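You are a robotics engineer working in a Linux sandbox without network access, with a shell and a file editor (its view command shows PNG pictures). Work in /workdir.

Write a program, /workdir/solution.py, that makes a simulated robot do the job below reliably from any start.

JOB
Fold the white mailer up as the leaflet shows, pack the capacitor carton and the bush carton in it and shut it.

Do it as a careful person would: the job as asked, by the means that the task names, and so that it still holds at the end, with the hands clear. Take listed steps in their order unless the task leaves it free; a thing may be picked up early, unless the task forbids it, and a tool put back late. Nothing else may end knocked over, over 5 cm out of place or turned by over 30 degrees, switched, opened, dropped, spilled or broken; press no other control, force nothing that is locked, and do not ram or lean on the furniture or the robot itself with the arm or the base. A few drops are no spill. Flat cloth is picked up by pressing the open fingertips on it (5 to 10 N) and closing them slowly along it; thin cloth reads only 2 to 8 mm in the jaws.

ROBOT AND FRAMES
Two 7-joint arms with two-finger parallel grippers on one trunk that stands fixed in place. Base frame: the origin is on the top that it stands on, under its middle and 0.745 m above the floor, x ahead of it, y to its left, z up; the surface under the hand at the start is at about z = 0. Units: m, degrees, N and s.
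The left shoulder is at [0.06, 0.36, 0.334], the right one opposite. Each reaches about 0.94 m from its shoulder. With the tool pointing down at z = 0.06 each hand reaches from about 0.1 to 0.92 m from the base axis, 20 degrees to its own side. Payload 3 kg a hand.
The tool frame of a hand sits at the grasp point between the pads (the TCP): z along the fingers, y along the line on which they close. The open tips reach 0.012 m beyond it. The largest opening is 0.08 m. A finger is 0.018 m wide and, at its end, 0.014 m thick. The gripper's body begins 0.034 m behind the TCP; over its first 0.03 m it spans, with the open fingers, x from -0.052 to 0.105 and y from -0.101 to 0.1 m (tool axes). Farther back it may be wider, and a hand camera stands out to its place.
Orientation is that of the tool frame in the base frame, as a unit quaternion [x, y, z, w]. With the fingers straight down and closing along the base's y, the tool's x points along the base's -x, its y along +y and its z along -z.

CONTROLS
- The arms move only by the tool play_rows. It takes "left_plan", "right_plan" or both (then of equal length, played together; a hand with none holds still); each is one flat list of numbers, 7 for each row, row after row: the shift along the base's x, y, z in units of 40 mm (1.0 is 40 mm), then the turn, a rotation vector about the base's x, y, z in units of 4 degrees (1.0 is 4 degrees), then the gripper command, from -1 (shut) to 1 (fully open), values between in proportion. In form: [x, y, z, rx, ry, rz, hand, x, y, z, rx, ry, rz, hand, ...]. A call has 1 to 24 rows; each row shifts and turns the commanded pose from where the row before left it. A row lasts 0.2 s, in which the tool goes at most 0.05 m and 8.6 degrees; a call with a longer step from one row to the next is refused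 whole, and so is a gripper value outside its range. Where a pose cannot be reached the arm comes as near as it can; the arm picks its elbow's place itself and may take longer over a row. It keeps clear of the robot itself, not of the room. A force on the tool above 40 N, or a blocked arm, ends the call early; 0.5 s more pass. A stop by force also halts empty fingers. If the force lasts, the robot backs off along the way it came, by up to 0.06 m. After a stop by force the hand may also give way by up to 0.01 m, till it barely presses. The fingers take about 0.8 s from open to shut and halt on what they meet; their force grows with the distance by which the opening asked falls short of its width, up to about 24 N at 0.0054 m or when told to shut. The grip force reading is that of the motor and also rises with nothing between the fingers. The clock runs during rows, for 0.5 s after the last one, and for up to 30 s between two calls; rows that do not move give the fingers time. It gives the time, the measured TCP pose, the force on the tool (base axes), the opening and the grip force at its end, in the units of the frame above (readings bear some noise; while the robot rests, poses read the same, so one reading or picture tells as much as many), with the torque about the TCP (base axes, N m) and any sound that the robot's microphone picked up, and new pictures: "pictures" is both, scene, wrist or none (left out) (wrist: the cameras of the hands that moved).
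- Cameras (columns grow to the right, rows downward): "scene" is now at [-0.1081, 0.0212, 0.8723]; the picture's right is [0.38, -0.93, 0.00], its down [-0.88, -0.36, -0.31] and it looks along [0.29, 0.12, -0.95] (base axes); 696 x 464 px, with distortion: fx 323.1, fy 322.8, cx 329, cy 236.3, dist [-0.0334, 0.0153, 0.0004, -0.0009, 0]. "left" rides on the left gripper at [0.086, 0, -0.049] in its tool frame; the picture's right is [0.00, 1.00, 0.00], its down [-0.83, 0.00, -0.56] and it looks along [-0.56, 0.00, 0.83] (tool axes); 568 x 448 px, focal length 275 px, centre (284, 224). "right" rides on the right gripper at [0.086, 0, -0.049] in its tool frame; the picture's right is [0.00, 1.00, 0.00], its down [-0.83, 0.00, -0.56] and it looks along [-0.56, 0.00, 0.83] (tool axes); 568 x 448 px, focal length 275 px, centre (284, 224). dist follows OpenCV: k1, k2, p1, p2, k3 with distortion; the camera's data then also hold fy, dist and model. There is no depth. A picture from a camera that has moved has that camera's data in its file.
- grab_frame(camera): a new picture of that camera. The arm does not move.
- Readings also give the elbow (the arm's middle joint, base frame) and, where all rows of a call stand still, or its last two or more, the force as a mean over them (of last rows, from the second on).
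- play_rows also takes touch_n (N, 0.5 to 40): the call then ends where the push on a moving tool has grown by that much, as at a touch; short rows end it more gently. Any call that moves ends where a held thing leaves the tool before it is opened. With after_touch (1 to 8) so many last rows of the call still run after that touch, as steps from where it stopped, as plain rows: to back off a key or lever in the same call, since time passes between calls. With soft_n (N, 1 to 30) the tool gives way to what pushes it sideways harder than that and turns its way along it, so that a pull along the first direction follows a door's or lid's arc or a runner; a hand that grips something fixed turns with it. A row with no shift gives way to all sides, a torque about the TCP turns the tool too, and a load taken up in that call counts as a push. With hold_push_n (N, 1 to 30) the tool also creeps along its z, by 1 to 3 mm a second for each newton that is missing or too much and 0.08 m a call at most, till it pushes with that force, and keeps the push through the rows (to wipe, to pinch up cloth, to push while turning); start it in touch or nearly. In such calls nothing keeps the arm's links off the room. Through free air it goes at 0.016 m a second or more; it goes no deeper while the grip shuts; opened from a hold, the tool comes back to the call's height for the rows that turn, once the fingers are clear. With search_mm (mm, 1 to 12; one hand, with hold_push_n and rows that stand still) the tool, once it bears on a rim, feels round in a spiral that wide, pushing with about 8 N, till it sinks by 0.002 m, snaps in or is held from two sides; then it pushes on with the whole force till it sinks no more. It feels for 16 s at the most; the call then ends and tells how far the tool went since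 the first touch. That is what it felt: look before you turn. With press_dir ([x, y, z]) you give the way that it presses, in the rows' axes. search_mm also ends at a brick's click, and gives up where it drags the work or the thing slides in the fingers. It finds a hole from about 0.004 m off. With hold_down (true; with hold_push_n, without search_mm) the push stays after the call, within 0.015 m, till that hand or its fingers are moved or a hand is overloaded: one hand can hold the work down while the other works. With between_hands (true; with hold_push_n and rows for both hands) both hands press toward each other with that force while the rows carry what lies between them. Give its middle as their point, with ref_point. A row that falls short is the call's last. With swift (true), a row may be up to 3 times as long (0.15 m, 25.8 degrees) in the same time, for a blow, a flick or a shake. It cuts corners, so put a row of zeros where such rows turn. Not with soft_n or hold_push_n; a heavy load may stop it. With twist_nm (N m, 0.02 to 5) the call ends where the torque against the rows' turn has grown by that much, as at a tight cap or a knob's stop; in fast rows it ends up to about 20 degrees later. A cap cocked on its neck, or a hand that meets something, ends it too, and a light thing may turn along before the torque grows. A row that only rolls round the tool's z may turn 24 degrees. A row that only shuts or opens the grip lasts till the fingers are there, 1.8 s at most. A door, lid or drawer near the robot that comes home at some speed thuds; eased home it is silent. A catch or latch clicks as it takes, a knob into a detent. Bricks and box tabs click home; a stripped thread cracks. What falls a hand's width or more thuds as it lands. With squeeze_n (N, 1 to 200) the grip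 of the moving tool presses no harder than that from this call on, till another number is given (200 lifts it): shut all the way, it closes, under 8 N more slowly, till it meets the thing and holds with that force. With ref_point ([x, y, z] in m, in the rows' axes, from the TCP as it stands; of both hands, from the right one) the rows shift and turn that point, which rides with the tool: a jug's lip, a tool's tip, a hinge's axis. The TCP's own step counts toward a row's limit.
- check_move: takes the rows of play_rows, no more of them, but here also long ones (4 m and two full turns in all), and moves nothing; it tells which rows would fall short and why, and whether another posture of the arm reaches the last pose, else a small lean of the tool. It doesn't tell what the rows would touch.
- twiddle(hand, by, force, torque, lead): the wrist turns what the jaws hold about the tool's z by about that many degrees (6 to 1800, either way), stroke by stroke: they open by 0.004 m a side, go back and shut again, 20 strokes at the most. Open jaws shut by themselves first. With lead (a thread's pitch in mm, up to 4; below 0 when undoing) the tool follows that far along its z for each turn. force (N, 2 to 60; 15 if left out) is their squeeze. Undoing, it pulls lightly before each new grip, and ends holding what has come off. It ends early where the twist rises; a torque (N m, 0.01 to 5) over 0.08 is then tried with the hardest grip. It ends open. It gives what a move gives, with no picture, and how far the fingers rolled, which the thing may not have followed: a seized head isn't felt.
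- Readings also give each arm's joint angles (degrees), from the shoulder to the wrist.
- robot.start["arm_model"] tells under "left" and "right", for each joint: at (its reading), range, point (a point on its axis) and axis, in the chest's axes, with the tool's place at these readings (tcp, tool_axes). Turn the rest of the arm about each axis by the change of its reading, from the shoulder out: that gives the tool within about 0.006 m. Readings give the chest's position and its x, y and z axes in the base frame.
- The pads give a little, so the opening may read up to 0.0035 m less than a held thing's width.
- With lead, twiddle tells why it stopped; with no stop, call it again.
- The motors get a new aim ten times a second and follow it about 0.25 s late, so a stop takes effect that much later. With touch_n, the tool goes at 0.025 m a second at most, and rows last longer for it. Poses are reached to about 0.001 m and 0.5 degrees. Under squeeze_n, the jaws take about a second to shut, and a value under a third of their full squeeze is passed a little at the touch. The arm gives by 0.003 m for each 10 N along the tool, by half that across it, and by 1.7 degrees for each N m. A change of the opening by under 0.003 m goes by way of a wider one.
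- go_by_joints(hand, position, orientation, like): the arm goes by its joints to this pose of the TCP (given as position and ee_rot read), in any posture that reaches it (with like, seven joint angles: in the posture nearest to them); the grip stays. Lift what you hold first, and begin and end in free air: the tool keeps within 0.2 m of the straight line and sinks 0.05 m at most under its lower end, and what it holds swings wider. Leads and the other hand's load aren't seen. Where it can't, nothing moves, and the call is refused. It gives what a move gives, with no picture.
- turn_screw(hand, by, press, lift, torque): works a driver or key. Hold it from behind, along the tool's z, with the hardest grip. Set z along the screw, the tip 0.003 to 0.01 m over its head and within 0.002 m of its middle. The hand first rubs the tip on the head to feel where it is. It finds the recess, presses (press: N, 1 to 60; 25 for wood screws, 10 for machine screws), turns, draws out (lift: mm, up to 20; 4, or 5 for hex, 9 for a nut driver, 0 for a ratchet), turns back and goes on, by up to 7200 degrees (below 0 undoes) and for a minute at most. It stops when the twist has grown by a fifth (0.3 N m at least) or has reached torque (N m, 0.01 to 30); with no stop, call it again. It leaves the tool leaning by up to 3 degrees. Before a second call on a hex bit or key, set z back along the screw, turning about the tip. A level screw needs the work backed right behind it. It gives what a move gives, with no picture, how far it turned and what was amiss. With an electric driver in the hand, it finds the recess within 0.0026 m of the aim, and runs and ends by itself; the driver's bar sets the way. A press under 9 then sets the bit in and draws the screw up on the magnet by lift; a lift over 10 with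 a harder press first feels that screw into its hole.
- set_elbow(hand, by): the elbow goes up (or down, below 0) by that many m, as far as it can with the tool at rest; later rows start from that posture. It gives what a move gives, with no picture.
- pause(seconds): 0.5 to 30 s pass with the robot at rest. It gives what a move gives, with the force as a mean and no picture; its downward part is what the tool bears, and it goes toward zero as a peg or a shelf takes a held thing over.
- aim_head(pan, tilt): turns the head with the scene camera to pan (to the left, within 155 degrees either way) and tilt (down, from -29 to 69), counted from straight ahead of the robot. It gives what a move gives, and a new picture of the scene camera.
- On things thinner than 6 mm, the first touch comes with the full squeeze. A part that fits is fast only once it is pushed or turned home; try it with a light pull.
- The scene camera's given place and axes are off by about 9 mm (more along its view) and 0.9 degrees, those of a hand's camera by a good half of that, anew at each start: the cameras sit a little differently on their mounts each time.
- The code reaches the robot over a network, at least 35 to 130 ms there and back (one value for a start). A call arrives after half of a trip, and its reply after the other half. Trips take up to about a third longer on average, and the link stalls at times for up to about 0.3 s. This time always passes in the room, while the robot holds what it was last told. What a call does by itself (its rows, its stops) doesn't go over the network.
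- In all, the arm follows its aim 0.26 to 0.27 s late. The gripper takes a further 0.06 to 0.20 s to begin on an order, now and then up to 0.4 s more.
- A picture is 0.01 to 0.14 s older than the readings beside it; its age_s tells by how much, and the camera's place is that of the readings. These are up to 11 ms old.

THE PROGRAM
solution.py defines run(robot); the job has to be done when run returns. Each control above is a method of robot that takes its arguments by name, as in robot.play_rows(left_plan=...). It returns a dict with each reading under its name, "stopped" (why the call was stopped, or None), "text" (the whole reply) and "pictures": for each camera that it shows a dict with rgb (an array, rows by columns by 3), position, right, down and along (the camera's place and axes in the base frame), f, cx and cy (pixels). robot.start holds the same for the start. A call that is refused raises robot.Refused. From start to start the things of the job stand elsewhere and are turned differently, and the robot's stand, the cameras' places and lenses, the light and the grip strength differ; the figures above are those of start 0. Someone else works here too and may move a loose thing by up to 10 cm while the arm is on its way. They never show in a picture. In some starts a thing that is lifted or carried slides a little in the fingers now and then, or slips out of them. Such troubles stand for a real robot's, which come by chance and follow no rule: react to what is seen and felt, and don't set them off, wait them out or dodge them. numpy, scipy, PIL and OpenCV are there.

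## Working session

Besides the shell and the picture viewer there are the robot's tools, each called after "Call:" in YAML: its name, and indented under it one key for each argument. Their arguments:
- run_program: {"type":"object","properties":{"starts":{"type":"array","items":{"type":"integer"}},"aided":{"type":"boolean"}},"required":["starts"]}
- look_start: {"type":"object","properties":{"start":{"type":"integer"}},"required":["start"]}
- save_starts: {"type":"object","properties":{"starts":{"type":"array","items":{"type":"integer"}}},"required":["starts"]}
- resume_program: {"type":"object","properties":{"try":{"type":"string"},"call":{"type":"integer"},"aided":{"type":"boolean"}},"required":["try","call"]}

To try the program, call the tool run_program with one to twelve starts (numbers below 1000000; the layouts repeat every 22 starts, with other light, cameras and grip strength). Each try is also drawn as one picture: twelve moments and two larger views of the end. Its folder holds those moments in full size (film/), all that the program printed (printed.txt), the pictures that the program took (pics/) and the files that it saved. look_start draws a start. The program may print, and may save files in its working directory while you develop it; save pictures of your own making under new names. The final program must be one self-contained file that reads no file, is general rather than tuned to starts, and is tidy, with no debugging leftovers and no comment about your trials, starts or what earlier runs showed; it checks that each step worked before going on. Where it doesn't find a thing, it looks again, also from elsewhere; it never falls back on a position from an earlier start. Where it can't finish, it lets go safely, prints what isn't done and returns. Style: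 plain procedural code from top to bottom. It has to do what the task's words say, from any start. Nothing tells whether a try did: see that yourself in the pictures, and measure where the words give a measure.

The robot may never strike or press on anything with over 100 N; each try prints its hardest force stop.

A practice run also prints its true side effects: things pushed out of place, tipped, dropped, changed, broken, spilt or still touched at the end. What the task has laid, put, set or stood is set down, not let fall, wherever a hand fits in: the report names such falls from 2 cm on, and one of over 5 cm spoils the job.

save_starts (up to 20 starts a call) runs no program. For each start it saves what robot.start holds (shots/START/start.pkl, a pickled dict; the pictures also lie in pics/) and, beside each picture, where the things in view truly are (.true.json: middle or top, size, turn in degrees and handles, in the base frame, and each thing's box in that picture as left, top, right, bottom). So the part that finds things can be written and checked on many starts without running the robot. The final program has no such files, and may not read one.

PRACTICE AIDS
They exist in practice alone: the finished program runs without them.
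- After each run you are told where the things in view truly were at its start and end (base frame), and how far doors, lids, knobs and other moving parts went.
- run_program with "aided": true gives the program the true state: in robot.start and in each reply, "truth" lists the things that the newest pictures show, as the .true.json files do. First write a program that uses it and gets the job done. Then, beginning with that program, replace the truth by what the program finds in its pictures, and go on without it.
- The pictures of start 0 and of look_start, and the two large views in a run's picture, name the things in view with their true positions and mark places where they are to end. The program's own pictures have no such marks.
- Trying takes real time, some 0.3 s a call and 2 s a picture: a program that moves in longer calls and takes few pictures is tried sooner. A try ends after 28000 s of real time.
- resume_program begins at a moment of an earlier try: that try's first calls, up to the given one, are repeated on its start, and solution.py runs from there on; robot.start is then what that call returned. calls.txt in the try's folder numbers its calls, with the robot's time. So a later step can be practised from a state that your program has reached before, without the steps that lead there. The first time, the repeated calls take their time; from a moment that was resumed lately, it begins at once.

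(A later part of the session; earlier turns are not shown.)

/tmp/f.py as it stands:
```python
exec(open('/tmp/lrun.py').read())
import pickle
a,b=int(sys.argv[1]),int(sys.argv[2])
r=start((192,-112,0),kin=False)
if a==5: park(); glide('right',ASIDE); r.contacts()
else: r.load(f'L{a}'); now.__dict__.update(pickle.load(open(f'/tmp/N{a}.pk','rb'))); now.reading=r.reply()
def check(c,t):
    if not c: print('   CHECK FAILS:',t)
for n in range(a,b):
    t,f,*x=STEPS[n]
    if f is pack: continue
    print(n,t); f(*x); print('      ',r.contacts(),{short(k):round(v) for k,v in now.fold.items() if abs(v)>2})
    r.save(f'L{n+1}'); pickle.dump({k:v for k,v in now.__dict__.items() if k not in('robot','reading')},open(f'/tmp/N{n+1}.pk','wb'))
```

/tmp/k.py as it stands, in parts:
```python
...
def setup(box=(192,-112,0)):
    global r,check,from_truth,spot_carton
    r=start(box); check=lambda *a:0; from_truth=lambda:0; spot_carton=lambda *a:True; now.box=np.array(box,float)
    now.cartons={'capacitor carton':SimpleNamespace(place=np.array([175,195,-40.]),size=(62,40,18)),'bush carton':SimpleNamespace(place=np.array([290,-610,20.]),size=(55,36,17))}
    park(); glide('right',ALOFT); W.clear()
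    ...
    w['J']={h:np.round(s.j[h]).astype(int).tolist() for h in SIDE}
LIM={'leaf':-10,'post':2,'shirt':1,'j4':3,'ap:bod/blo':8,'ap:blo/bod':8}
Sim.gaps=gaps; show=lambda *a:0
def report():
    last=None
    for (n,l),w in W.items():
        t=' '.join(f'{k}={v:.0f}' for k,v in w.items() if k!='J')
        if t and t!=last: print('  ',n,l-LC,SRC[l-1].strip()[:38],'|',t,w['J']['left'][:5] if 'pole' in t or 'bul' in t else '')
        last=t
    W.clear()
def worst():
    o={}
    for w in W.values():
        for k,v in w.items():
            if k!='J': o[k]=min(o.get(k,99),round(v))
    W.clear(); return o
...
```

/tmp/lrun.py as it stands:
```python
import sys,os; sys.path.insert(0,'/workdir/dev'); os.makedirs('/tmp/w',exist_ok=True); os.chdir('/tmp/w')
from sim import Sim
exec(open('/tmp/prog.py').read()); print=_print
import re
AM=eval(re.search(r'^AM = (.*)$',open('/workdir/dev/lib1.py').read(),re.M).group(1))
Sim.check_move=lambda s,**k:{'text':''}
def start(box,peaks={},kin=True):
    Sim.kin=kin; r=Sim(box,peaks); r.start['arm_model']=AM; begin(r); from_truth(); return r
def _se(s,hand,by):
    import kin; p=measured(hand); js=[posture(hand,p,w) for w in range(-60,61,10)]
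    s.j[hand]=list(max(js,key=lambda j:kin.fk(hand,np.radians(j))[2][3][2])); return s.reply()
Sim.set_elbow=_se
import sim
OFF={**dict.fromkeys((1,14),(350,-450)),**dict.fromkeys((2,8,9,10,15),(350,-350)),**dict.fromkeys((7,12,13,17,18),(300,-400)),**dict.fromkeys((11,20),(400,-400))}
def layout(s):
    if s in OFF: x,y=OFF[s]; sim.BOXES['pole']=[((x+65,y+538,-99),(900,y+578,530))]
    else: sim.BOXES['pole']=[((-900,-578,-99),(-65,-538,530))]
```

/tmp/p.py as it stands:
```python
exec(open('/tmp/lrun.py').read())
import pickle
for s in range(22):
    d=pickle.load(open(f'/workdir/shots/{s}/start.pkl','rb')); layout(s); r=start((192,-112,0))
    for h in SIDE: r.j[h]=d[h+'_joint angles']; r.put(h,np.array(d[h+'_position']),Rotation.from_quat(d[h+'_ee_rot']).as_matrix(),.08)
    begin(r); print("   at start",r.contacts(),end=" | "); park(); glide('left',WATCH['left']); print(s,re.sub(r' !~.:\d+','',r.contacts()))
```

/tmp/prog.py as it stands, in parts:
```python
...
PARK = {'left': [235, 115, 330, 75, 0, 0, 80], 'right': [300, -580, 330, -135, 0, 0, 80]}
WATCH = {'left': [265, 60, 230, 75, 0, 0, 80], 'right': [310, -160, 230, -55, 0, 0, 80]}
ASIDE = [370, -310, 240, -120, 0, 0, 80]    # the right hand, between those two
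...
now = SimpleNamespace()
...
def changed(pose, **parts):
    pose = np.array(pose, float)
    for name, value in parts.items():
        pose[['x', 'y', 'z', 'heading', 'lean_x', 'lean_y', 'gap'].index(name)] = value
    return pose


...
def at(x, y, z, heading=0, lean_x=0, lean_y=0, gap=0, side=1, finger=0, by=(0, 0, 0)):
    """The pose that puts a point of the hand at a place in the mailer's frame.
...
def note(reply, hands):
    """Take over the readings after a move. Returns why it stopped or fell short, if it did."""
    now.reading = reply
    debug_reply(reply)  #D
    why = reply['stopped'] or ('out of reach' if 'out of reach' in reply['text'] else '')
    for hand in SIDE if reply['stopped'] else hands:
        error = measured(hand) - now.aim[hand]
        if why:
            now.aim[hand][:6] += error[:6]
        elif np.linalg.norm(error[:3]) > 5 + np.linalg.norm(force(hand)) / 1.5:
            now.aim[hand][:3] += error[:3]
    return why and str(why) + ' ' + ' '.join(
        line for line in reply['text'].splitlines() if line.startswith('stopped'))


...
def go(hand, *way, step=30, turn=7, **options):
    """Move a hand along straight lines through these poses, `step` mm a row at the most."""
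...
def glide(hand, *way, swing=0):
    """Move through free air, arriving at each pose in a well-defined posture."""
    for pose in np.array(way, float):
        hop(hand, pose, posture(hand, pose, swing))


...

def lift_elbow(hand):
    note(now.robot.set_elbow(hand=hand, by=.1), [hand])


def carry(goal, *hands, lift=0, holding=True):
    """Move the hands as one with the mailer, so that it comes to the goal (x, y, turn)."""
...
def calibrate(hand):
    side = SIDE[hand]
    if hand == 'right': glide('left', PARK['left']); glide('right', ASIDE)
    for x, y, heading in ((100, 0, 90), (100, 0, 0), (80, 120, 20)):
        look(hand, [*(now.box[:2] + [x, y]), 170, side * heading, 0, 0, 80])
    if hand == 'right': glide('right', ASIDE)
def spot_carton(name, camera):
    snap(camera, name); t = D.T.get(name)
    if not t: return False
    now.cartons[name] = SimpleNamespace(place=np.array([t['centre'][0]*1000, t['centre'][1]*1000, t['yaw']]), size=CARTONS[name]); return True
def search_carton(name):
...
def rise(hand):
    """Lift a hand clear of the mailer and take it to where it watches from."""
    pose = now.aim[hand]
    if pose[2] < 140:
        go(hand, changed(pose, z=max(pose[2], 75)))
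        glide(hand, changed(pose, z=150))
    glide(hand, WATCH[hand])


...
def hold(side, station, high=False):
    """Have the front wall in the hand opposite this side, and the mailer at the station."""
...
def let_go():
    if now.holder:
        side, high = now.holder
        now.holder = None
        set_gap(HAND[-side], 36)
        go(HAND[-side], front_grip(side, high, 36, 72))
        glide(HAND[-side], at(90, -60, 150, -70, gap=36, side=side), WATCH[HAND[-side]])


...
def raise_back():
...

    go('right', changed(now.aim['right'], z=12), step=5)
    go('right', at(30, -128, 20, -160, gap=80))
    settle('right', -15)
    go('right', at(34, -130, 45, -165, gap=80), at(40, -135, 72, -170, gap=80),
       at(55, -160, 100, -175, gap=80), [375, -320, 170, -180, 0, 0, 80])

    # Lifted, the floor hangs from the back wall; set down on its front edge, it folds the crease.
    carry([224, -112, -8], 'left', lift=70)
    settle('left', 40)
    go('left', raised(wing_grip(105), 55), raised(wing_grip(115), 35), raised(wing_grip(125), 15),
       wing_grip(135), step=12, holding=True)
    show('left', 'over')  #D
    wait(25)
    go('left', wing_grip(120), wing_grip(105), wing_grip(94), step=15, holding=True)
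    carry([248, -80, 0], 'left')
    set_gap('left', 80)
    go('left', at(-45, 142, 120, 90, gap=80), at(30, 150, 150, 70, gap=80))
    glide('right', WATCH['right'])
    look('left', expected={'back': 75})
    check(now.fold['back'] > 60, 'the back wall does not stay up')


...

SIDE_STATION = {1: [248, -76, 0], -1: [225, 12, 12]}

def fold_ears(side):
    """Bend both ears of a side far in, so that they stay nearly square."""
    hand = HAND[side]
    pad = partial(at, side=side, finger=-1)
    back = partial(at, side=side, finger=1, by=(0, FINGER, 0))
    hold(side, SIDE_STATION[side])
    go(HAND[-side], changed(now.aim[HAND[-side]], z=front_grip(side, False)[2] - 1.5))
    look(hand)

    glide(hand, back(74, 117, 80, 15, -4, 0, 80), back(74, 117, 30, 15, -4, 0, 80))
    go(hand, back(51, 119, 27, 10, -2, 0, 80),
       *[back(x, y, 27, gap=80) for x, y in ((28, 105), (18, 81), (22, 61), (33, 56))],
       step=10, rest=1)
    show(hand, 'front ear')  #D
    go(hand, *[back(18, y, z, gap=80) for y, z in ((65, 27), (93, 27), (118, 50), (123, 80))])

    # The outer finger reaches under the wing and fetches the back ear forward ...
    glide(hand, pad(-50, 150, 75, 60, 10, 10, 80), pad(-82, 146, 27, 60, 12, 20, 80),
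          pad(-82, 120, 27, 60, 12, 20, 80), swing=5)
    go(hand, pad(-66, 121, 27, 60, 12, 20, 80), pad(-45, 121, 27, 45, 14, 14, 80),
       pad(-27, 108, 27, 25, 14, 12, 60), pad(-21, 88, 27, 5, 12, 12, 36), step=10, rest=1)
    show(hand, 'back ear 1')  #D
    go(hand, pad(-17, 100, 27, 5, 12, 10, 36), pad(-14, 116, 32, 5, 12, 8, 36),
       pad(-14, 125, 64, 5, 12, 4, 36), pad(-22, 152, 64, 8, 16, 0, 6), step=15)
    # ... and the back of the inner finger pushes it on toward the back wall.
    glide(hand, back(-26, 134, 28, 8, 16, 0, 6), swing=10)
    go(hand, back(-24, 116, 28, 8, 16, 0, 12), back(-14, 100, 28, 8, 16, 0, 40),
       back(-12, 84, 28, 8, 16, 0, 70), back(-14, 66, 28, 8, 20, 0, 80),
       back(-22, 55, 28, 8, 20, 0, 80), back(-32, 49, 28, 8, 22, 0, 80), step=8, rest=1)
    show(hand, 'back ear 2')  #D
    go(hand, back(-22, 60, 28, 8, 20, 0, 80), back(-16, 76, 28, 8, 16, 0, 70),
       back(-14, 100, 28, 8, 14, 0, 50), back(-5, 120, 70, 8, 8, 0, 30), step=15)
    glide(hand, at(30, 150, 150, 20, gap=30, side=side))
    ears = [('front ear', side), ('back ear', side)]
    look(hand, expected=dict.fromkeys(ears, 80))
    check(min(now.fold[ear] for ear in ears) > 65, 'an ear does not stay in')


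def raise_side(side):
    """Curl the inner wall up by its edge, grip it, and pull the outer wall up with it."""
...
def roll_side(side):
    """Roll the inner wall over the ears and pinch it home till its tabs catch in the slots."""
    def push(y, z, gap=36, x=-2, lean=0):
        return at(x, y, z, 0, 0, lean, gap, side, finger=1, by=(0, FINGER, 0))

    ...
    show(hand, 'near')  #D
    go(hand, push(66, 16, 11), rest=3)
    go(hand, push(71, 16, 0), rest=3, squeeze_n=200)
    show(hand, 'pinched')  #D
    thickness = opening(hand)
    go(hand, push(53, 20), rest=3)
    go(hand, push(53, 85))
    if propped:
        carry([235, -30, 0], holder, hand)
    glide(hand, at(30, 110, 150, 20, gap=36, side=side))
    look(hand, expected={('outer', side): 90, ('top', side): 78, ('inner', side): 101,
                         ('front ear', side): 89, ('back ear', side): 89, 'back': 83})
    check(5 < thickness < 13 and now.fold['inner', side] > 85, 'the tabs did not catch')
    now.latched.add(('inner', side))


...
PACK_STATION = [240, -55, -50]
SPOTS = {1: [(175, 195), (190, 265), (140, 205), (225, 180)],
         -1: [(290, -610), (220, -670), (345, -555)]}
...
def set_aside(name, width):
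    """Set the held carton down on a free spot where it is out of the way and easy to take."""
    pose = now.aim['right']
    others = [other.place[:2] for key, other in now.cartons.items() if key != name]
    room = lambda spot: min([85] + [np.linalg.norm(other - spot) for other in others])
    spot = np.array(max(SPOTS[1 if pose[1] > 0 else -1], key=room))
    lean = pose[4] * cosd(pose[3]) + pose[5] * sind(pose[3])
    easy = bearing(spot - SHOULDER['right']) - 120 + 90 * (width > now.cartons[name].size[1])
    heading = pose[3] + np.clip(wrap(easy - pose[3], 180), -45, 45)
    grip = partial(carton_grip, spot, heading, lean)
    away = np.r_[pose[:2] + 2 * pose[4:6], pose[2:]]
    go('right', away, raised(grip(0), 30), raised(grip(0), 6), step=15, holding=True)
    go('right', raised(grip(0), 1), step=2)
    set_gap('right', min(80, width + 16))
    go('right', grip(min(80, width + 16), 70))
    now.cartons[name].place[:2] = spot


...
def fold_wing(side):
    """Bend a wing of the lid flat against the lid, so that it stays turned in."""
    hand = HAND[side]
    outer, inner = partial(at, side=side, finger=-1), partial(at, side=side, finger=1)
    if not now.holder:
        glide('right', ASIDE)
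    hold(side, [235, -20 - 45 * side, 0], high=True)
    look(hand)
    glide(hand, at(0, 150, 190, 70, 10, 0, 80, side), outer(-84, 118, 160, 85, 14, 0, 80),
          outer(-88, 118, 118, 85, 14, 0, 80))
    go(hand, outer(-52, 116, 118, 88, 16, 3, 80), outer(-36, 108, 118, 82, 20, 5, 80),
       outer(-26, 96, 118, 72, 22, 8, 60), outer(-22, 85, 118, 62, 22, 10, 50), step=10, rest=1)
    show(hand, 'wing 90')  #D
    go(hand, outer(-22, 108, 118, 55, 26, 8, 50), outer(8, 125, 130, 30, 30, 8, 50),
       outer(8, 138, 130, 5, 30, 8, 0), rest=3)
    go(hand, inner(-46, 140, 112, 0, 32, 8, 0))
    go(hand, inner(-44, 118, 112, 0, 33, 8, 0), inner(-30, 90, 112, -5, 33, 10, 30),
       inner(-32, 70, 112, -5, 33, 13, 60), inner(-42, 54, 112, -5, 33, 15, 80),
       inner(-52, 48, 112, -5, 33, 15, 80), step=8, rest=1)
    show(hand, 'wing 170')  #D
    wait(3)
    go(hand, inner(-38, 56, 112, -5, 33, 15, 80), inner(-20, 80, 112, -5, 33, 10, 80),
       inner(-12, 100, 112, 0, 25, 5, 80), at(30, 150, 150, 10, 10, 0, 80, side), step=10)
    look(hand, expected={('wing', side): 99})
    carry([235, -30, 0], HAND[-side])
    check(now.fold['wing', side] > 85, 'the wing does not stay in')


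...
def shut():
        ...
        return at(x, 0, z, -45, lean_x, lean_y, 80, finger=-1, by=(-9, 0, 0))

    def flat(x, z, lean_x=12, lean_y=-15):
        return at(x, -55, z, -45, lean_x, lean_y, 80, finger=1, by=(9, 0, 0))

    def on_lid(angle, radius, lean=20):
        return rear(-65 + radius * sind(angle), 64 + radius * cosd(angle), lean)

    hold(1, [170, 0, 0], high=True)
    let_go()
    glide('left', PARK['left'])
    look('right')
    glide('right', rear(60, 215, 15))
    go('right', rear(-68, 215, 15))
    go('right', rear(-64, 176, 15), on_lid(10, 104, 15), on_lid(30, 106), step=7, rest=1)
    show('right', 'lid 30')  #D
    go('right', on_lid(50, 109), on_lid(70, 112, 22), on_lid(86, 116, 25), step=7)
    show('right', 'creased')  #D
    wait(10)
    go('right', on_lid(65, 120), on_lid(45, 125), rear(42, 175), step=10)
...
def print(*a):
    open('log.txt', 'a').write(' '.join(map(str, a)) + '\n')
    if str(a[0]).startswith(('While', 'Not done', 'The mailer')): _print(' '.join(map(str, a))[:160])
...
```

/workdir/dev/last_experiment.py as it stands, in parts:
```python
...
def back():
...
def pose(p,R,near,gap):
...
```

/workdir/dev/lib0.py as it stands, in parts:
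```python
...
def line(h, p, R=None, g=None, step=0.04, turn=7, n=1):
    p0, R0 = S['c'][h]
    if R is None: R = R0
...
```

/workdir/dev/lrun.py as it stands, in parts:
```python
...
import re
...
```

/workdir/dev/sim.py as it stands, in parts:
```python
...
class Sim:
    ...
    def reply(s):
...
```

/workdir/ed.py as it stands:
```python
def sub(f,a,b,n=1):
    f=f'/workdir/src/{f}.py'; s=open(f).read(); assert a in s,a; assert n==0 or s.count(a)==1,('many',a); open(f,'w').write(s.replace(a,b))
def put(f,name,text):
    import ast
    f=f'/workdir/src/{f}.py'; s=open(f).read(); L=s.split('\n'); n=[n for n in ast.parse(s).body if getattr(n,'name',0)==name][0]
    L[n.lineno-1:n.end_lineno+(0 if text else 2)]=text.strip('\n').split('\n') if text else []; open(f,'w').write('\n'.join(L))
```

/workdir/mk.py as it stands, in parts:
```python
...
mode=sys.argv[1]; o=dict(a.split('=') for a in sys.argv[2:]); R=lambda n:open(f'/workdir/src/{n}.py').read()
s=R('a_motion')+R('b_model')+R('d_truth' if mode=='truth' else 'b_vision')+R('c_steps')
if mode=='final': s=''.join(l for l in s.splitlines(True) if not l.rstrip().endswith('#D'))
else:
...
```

```bash
cd /workdir; python3 - <<'E'
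from ed import *
sub('a_motion',"[265, 60, 230, 75","[255, 45, 230, 75")
sub('c_steps',"carry([224, -112, -8]","carry([220, -134, -8]")
sub('c_steps',"carry([248, -80, 0], 'left')","carry(SIDE_STATION[1], 'left')")
sub('c_steps',"at(30, 150, 150, 70, gap=80))","at(10, 135, 150, 75, gap=80))")
sub('c_steps',"{1: [248, -76, 0], -1: [225, 12, 12]}","{1: [248, -98, 4], -1: [208, 26, 13]}")
sub('c_steps',"at(30, 150, 150, 20, gap=30, side=side)","at(15, 120, 150, 20, gap=30, side=side)")
sub('c_steps',"at(30, 110, 150, 20, gap=36, side=side)","at(20, 75, 150, 20, gap=36, side=side)")
sub('c_steps',"carry([235, -30, 0], holder, hand)","carry([230, -45, 0], holder, hand)")
sub('c_steps',"at(90, -60, 150, -70, gap=36, side=side)","at(70, -45, 150, -80, gap=36, side=side)")
sub('c_steps',"[235, -20 - 45 * side, 0]","[228, -32 - 50 * side, 0]")
sub('c_steps',"at(30, 150, 150, 10, 10, 0, 80, side)","at(25, 130, 150, 10, 10, 0, 80, side)")
sub('c_steps',"[(175, 195), (190, 265), (140, 205), (225, 180)]","[(187, 187), (112, 195), (170, 250), (235, 175)]")
sub('c_steps',"min([85] +","min([72] +")
E
./mk.py truth out=/tmp/prog.py; sed -i "s/if t and t!=last/if t and t not in seen/; s/    last=None/    seen=set()/; s/        last=t/        seen.add(t)/; s/'shirt':1/'shirt':-1/" /tmp/k.py;  sed -i "s/\[175,195,-40.\]/[330,-560,-40.]/" /tmp/k.py; python3 /tmp/k.py 7 20 | cut -c1-150
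```

```text
7 raising the back wall
   raise_back 296 go('left', raised(wing_grip(105), 55), | Lpole=14 [61, 22, -14, 132, 55]
8 folding the left ears
   fold_ears 323 glide(hand, back(74, 117, 80, 15, -4,  | Lpole=0 [65, 15, -13, 161, -1]
   fold_ears 324 go(hand, back(51, 119, 27, 10, -2, 0,  | Lpole=10 [57, 17, 1, 153, -1]
   fold_ears 333 go(hand, pad(-66, 121, 27, 60, 12, 20, | Lpole=-5 [5, 32, 43, 151, -45]
   fold_ears 336 go(hand, pad(-17, 100, 27, 5, 12, 10,  | Lpole=-1 [-25, 27, 71, 159, -30]
9 raising the left wall
   raise_side 378 go(hand, *[gripped(angle, max(6 - .6 * | gap:bod/wri=11 
10 rolling the left wall in
   roll_side 396 glide(hand, push(175, 130, 4, 30, -6), | Lpole=3 [-18, -2, 72, 164, -4]
   roll_side 405 go(holder, changed(now.aim[holder], le | gap:bod/bod=9 
   roll_side 406 carry([175, -25, 0], holder, hand) | gap:bod/bod=9 gap:bod/wri=10 
   roll_side 409 go(hand, *[push(77 - gap, 22, gap) for | gap:bod/wri=12 
   roll_side 420 glide(hand, at(20, 75, 150, 20, gap=36 | gap:bod/wri=7 
   roll_side 421 look(hand, expected={('outer', side):  | gap:bod/wri=6 
11 folding the right ears
   hold 44 carry(station, hand) | Lpole=8 [23, 14, 19, 168, -25]
   fold_ears 328 go(hand, *[back(18, y, z, gap=80) for  | Rj4=3 
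   fold_ears 331 glide(hand, pad(-50, 150, 75, 60, 10,  | Rj4=0 
12 raising the right wall
   raise_side 378 go(hand, *[gripped(angle, max(6 - .6 * | gap:wri/bod=11 
13 rolling the right wall in
14 packing the capacitor carton
   let_go 52 set_gap(HAND[-side], 36) | Lpole=-18 [12, 34, 44, 130, -40]
   let_go 53 go(HAND[-side], front_grip(side, high, | Lpole=-7 [9, 31, 48, 130, -36]
   let_go 54 glide(HAND[-side], at(70, -45, 150, -8 | Lpole=7 [58, -24, 0, 158, 0]
   hold 39 glide(hand, grip(50, 130) + np.r_[spin | Lpole=0 [-16, 6, 67, 164, -1]
   hold 41 go(hand, grip(36 if high else 48), ste | Lpole=8 [0, 12, 46, 163, -18]
   clamp 12 set_gap(hand, 0, squeeze_n=200) | Lpole=10 [0, 12, 46, 163, -18]
   pick_up 487 go('right', carton_grip(before, headin | Rleaf=-16 
   pick_up 492 go('right', carton_grip(place, heading | Rleaf=-36 
   pick_up 493 go('right', carton_grip(place, heading | Rleaf=-46 
   pick_up 497 go('right', carton_grip(place, heading | Rleaf=-31 
   pack 569 glide('right', [375, -450, 90, -110, 0 | Rleaf=-55 
15 packing the bush carton
   pack 569 glide('right', [375, -450, 90, -110, 0 | Rleaf=-55 
   lower 553 hop('right', pose, posture_with_roll(' | gap:blo/wri=-10 
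   pack 577 set_gap('right', gap, squeeze_n=200) | gap:blo/wri=8 
   pack 581 set_gap('right', 80) | gap:blo/wri=13 
16 folding the right wing
   fold_wing 597 go(hand, outer(-52, 116, 118, 88, 16,  | gap:blo/bod=7 
   fold_wing 600 go(hand, outer(-22, 108, 118, 55, 26,  | gap:blo/bod=7 gap:wri/bod=11 
   fold_wing 603 go(hand, inner(-44, 118, 112, 0, 33, 8 | gap:bod/bod=11 
   fold_wing 608 go(hand, inner(-38, 56, 112, -5, 33, 1 | gap:bod/bod=15 
17 folding the left wing
   hold 39 glide(hand, grip(50, 130) + np.r_[spin | gap:blo/bul=14 [58, -24, 0, 158, 0]
   fold_wing 597 go(hand, outer(-52, 116, 118, 88, 16,  | gap:bod/blo=7 
   fold_wing 600 go(hand, outer(-22, 108, 118, 55, 26,  | gap:bod/blo=7 gap:bod/wri=11 Lpole=7 [106, -5, -58, 155, 32]
   fold_wing 603 go(hand, inner(-44, 118, 112, 0, 33, 8 | gap:bod/bod=11 
   fold_wing 608 go(hand, inner(-38, 56, 112, -5, 33, 1 | gap:bod/bod=15 
18 folding the tuck flap
   fold_tuck 631 go('left', gripped(0, -68, 80), step=1 | gap:blo/bul=14 [73, -20, -3, 167, 6]
   fold_tuck 638 go('left', gripped(0, -55, 80, 70)) | gap:blo/bul=12 [74, -28, -7, 164, 1]
19 shutting the lid
   hold 39 glide(hand, grip(50, 130) + np.r_[spin | gap:blo/bul=5 [58, -24, 0, 158, 0]
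   hold 44 carry(station, hand) | gap:blo/wri=-10 
   let_go 53 go(HAND[-side], front_grip(side, high, | gap:blo/wri=-11 
   let_go 54 glide(HAND[-side], at(70, -45, 150, -8 | gap:blo/wri=-10 gap:bod/bod=8 
   shut 669 go('right', rear(-64, 176, 15), on_lid | Rpost=1 
```

```bash
cd /workdir; python3 - <<'E'
from ed import *
sub('c_steps',"""back(74, 117, 80, 15, -4, 0, 80), back(74, 117, 30, 15, -4, 0, 80))
    go(hand, back(51, 119, 27, 10, -2, 0, 80),
       *[back(x, y, 27, gap=80) for x, y in ((28, 105), (18, 81), (22, 61), (33, 56))],
       step=10, rest=1)""","""back(74, 117, 80, 0, -4, 0, 16), back(74, 117, 30, 0, -4, 0, 16))
    go(hand, back(51, 119, 27, 0, -2, 0, 45),
       *[back(x, y, 27, gap=80) for x, y in ((28, 105), (18, 81), (22, 61), (33, 56))],
       step=8, rest=1)""")
sub('c_steps',"pad(-82, 120, 27, 60, 12, 20, 80), swing=5)","pad(-82, 120, 27, 60, 12, 20, 80), swing=SW)")
sub('c_steps',"return at(x, y, z, 0, 0, lean, gap, side, finger=1","return at(x, y, z, 2.5 * lean, 0, lean, gap, side, finger=1")
sub('c_steps',"at(20, 75, 150, 20, gap=36","at(15, 105, 150, 20, gap=36")
sub('c_steps',"[208, 26, 13]","[206, 24, 11]")
sub('c_steps',"""        glide('right', ASIDE)
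        hold(-1, PACK_STATION, high=True)
        let_go()
""","""        glide('right', ASIDE)
        if now.holder:
            carry([235, -45, -12], 'left')
        hold(-1, PACK_STATION, high=True)
        let_go()
    if now.aim['left'][2] < 300:
        glide('left', PARK['left'])
""")
sub('c_steps',"""    hold(1, [170, 0, 0], high=True)
    let_go()
    glide('left', PARK['left'])
""","""    glide('left', PARK['left'])
    hold(1, [170, 0, 0], high=True)
    let_go()
""")
E
sed -i "s/'ap:blo\/bod':8/'ap:blo\/bod':6,'ap:bod\/bod':8,'ap:bod\/wri':8,'ap:wri\/bod':8/" /tmp/k.py
for s in 15 25; do ./mk.py truth out=/tmp/prog.py; echo "SW=$s" >> /tmp/prog.py;  python3 /tmp/k.py 8 $((s==15?20:12)) | cut -c1-150 | grep -v "Rleaf"; done
```

```text
8 folding the left ears
   fold_ears 323 glide(hand, back(74, 117, 80, 0, -4, 0 | Lpole=6 [64, 17, -11, 155, -2]
   fold_ears 324 go(hand, back(51, 119, 27, 0, -2, 0, 4 | Lpole=8 [61, 17, -2, 153, 3]
   fold_ears 333 go(hand, pad(-66, 121, 27, 60, 12, 20, | Lpole=3 [8, 30, 42, 152, -36]
   fold_ears 336 go(hand, pad(-17, 100, 27, 5, 12, 10,  | Lpole=5 [-23, 23, 70, 159, -23]
9 raising the left wall
10 rolling the left wall in
   roll_side 396 glide(hand, push(175, 130, 4, 30, -6), | Lpole=5 [-29, -2, 83, 164, -4]
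   roll_side 419 carry([230, -45, 0], holder, hand) | Lpost=1 
11 folding the right ears
   hold 44 carry(station, hand) | Lpole=10 [22, 14, 20, 168, -26]
   fold_ears 328 go(hand, *[back(18, y, z, gap=80) for  | Rj4=0 
   fold_ears 331 glide(hand, pad(-50, 150, 75, 60, 10,  | Rj4=-6 
12 raising the right wall
   raise_side 364 glide(hand, edge(190, 110), edge(200,  | Rj4=-6 
13 rolling the right wall in
14 packing the capacitor carton
   pack 559 carry([235, -45, -12], 'left') | Lpole=8 [14, 25, 32, 148, -30]
15 packing the bush carton
16 folding the right wing
17 folding the left wing
   hold 39 glide(hand, grip(50, 130) + np.r_[spin | gap:blo/bul=14 [58, -24, 0, 158, 0]
   fold_wing 601 go(hand, outer(-52, 116, 118, 88, 16,  | gap:bod/blo=7 
   fold_wing 604 go(hand, outer(-22, 108, 118, 55, 26,  | gap:bod/blo=7 Lpole=7 [106, -5, -58, 155, 32]
18 folding the tuck flap
   fold_tuck 635 go('left', gripped(0, -68, 80), step=1 | gap:blo/bul=14 [73, -20, -3, 167, 6]
   fold_tuck 642 go('left', gripped(0, -55, 80, 70)) | gap:blo/bul=12 [74, -28, -7, 164, 1]
19 shutting the lid
   shut 673 go('right', rear(-64, 176, 15), on_lid | Rpost=1 
8 folding the left ears
   fold_ears 323 glide(hand, back(74, 117, 80, 0, -4, 0 | Lpole=6 [64, 17, -11, 155, -2]
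   fold_ears 324 go(hand, back(51, 119, 27, 0, -2, 0, 4 | Lpole=8 [61, 17, -2, 153, 3]
   fold_ears 333 go(hand, pad(-66, 121, 27, 60, 12, 20, | Lpole=11 [11, 29, 41, 153, -27]
   fold_ears 336 go(hand, pad(-17, 100, 27, 5, 12, 10,  | Lpole=14 [-20, 20, 69, 160, -15]
9 raising the left wall
10 rolling the left wall in
   roll_side 396 glide(hand, push(175, 130, 4, 30, -6), | Lpole=5 [-29, -2, 83, 164, -4]
   roll_side 419 carry([230, -45, 0], holder, hand) | Lpost=1 
11 folding the right ears
   hold 44 carry(station, hand) | Lpole=10 [22, 14, 20, 168, -26]
   fold_ears 328 go(hand, *[back(18, y, z, gap=80) for  | Rj4=0 
   fold_ears 331 glide(hand, pad(-50, 150, 75, 60, 10,  | Rj4=-4 
```

```bash
cd /workdir; python3 - <<'E'
from ed import *
sub('c_steps',"swing=SW","swing=28")
sub('c_steps',"back(74, 117, 80, 0, -4, 0, 16), back(74, 117, 30, 0, -4, 0, 16)","back(74, 117, 80, -7, -4, 0, 16), back(74, 117, 30, -7, -4, 0, 16)")
sub('c_steps',"back(51, 119, 27, 0, -2, 0, 45)","back(51, 119, 27, -5, -2, 0, 40)")
sub('c_steps',"2.5 * lean","3.5 * lean")
sub('c_steps',"        carry([230, -45, 0], holder, hand)","        carry([175, -25, 0], holder, hand)\n        carry([230, -45, 0], holder, hand)")
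E
./mk.py truth out=/tmp/prog.py; cat > /tmp/q.py <<'E'
exec(open('/tmp/k.py').read())
LIM.update(pole=40,j4=60,leaf=10)
for st in ([206,24,11],[200,30,14],[196,30,17],[243,4,8],[248,2,6],[245,10,4],[240,16,2]):
    SIDE_STATION[-1]=st; setup((230,-45,0)); glide('right',WATCH['right']); fold_ears(-1); raise_side(-1); roll_side(-1); print(st,{k:v for k,v in worst().items() if 'gap' not in k})
E
python3 /tmp/q.py
```

```text
[206, 24, 11] {'Rpole': 28, 'Lpole': 10, 'Rj4': -30, 'Lleaf': 10}
[200, 30, 14] {'Rpole': 29, 'Lpole': 15, 'Lj4': 39, 'Rj4': -30}
[196, 30, 17] {'Rpole': 30, 'Lpole': 16, 'Lj4': 26, 'Rj4': -30}
[243, 4, 8] {'Rpole': 30, 'Lpole': 7, 'Rj4': -30, 'Rleaf': -6, 'Lleaf': 9}
[248, 2, 6] {'Rpole': 30, 'Lpole': 14, 'Rj4': -30, 'Rleaf': -8, 'Lleaf': 9}
[245, 10, 4] {'Rpole': 29, 'Lpole': 12, 'Rj4': -30, 'Rleaf': -1, 'Lleaf': 9}
[240, 16, 2] {'Rpole': 28, 'Lpole': 11, 'Rj4': -30, 'Rleaf': 7, 'Lleaf': 9}
```

```bash
cd /workdir; cat > /tmp/q.py <<'E'
exec(open('/tmp/k.py').read())
LIM.update(pole=0,j4=15,leaf=-10)
for st in ([225,12,12],[198,32,16],[247,8,4],[246,14,1]):
    SIDE_STATION[-1]=st; setup((230,-45,0)); glide('right',WATCH['right']); fold_ears(-1); raise_side(-1); roll_side(-1); print(st,[(l-LC,round(w['Rj4'])) for (n,l),w in W.items() if 'Rj4' in w])
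E
python3 /tmp/q.py; sed -n 396p src/c_steps.py
```

```text
[225, 12, 12] [(328, 2), (331, 4), (364, 5), (417, 0), (419, 0), (420, 0), (421, -30), (422, 0)]
[198, 32, 16] [(328, 13), (331, 13), (417, 0), (419, 0), (420, 0), (421, -30), (422, 0)]
[247, 8, 4] [(328, 0), (331, 0), (364, -7), (371, 14), (417, 0), (419, 0), (420, 0), (421, -30), (422, 0)]
[246, 14, 1] [(328, 0), (331, -13), (333, 15), (364, -12), (371, 11), (374, 14), (396, 12), (409, 6), (410, 8), (412, 7), (413, 8), (416, 5), (417, 0), (419, 0), (420, 0), (421, -30), (422, 0)]
    glide(hand, push(175, 130, 4, 30, -6), push(175, 78, 4, 30, -6))
```

```bash
cd /workdir; python3 - <<'E'
from ed import *
sub('c_steps',"[206, 24, 11]","[198, 32, 16]")
sub('c_steps',"""    if pose[2] < 140:
        go(hand, changed(pose, z=max(pose[2], 75)))
        glide(hand, changed(pose, z=150))
    glide(hand, WATCH[hand])""","""    go(hand, changed(pose, z=max(pose[2], 75)))
    glide(hand, changed(pose, z=230, lean_x=0, lean_y=0), WATCH[hand])""")
put('a_motion','lift_elbow','')
sub('a_motion',"""    return why and str(why) + ' ' + ' '.join(
        line for line in reply['text'].splitlines() if line.startswith('stopped'))""","    return why")
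E
cp /tmp/lrun.py /tmp/k.py /tmp/f.py /tmp/p.py dev/
./mk.py truth limit=3
```

```text
(no output)
```

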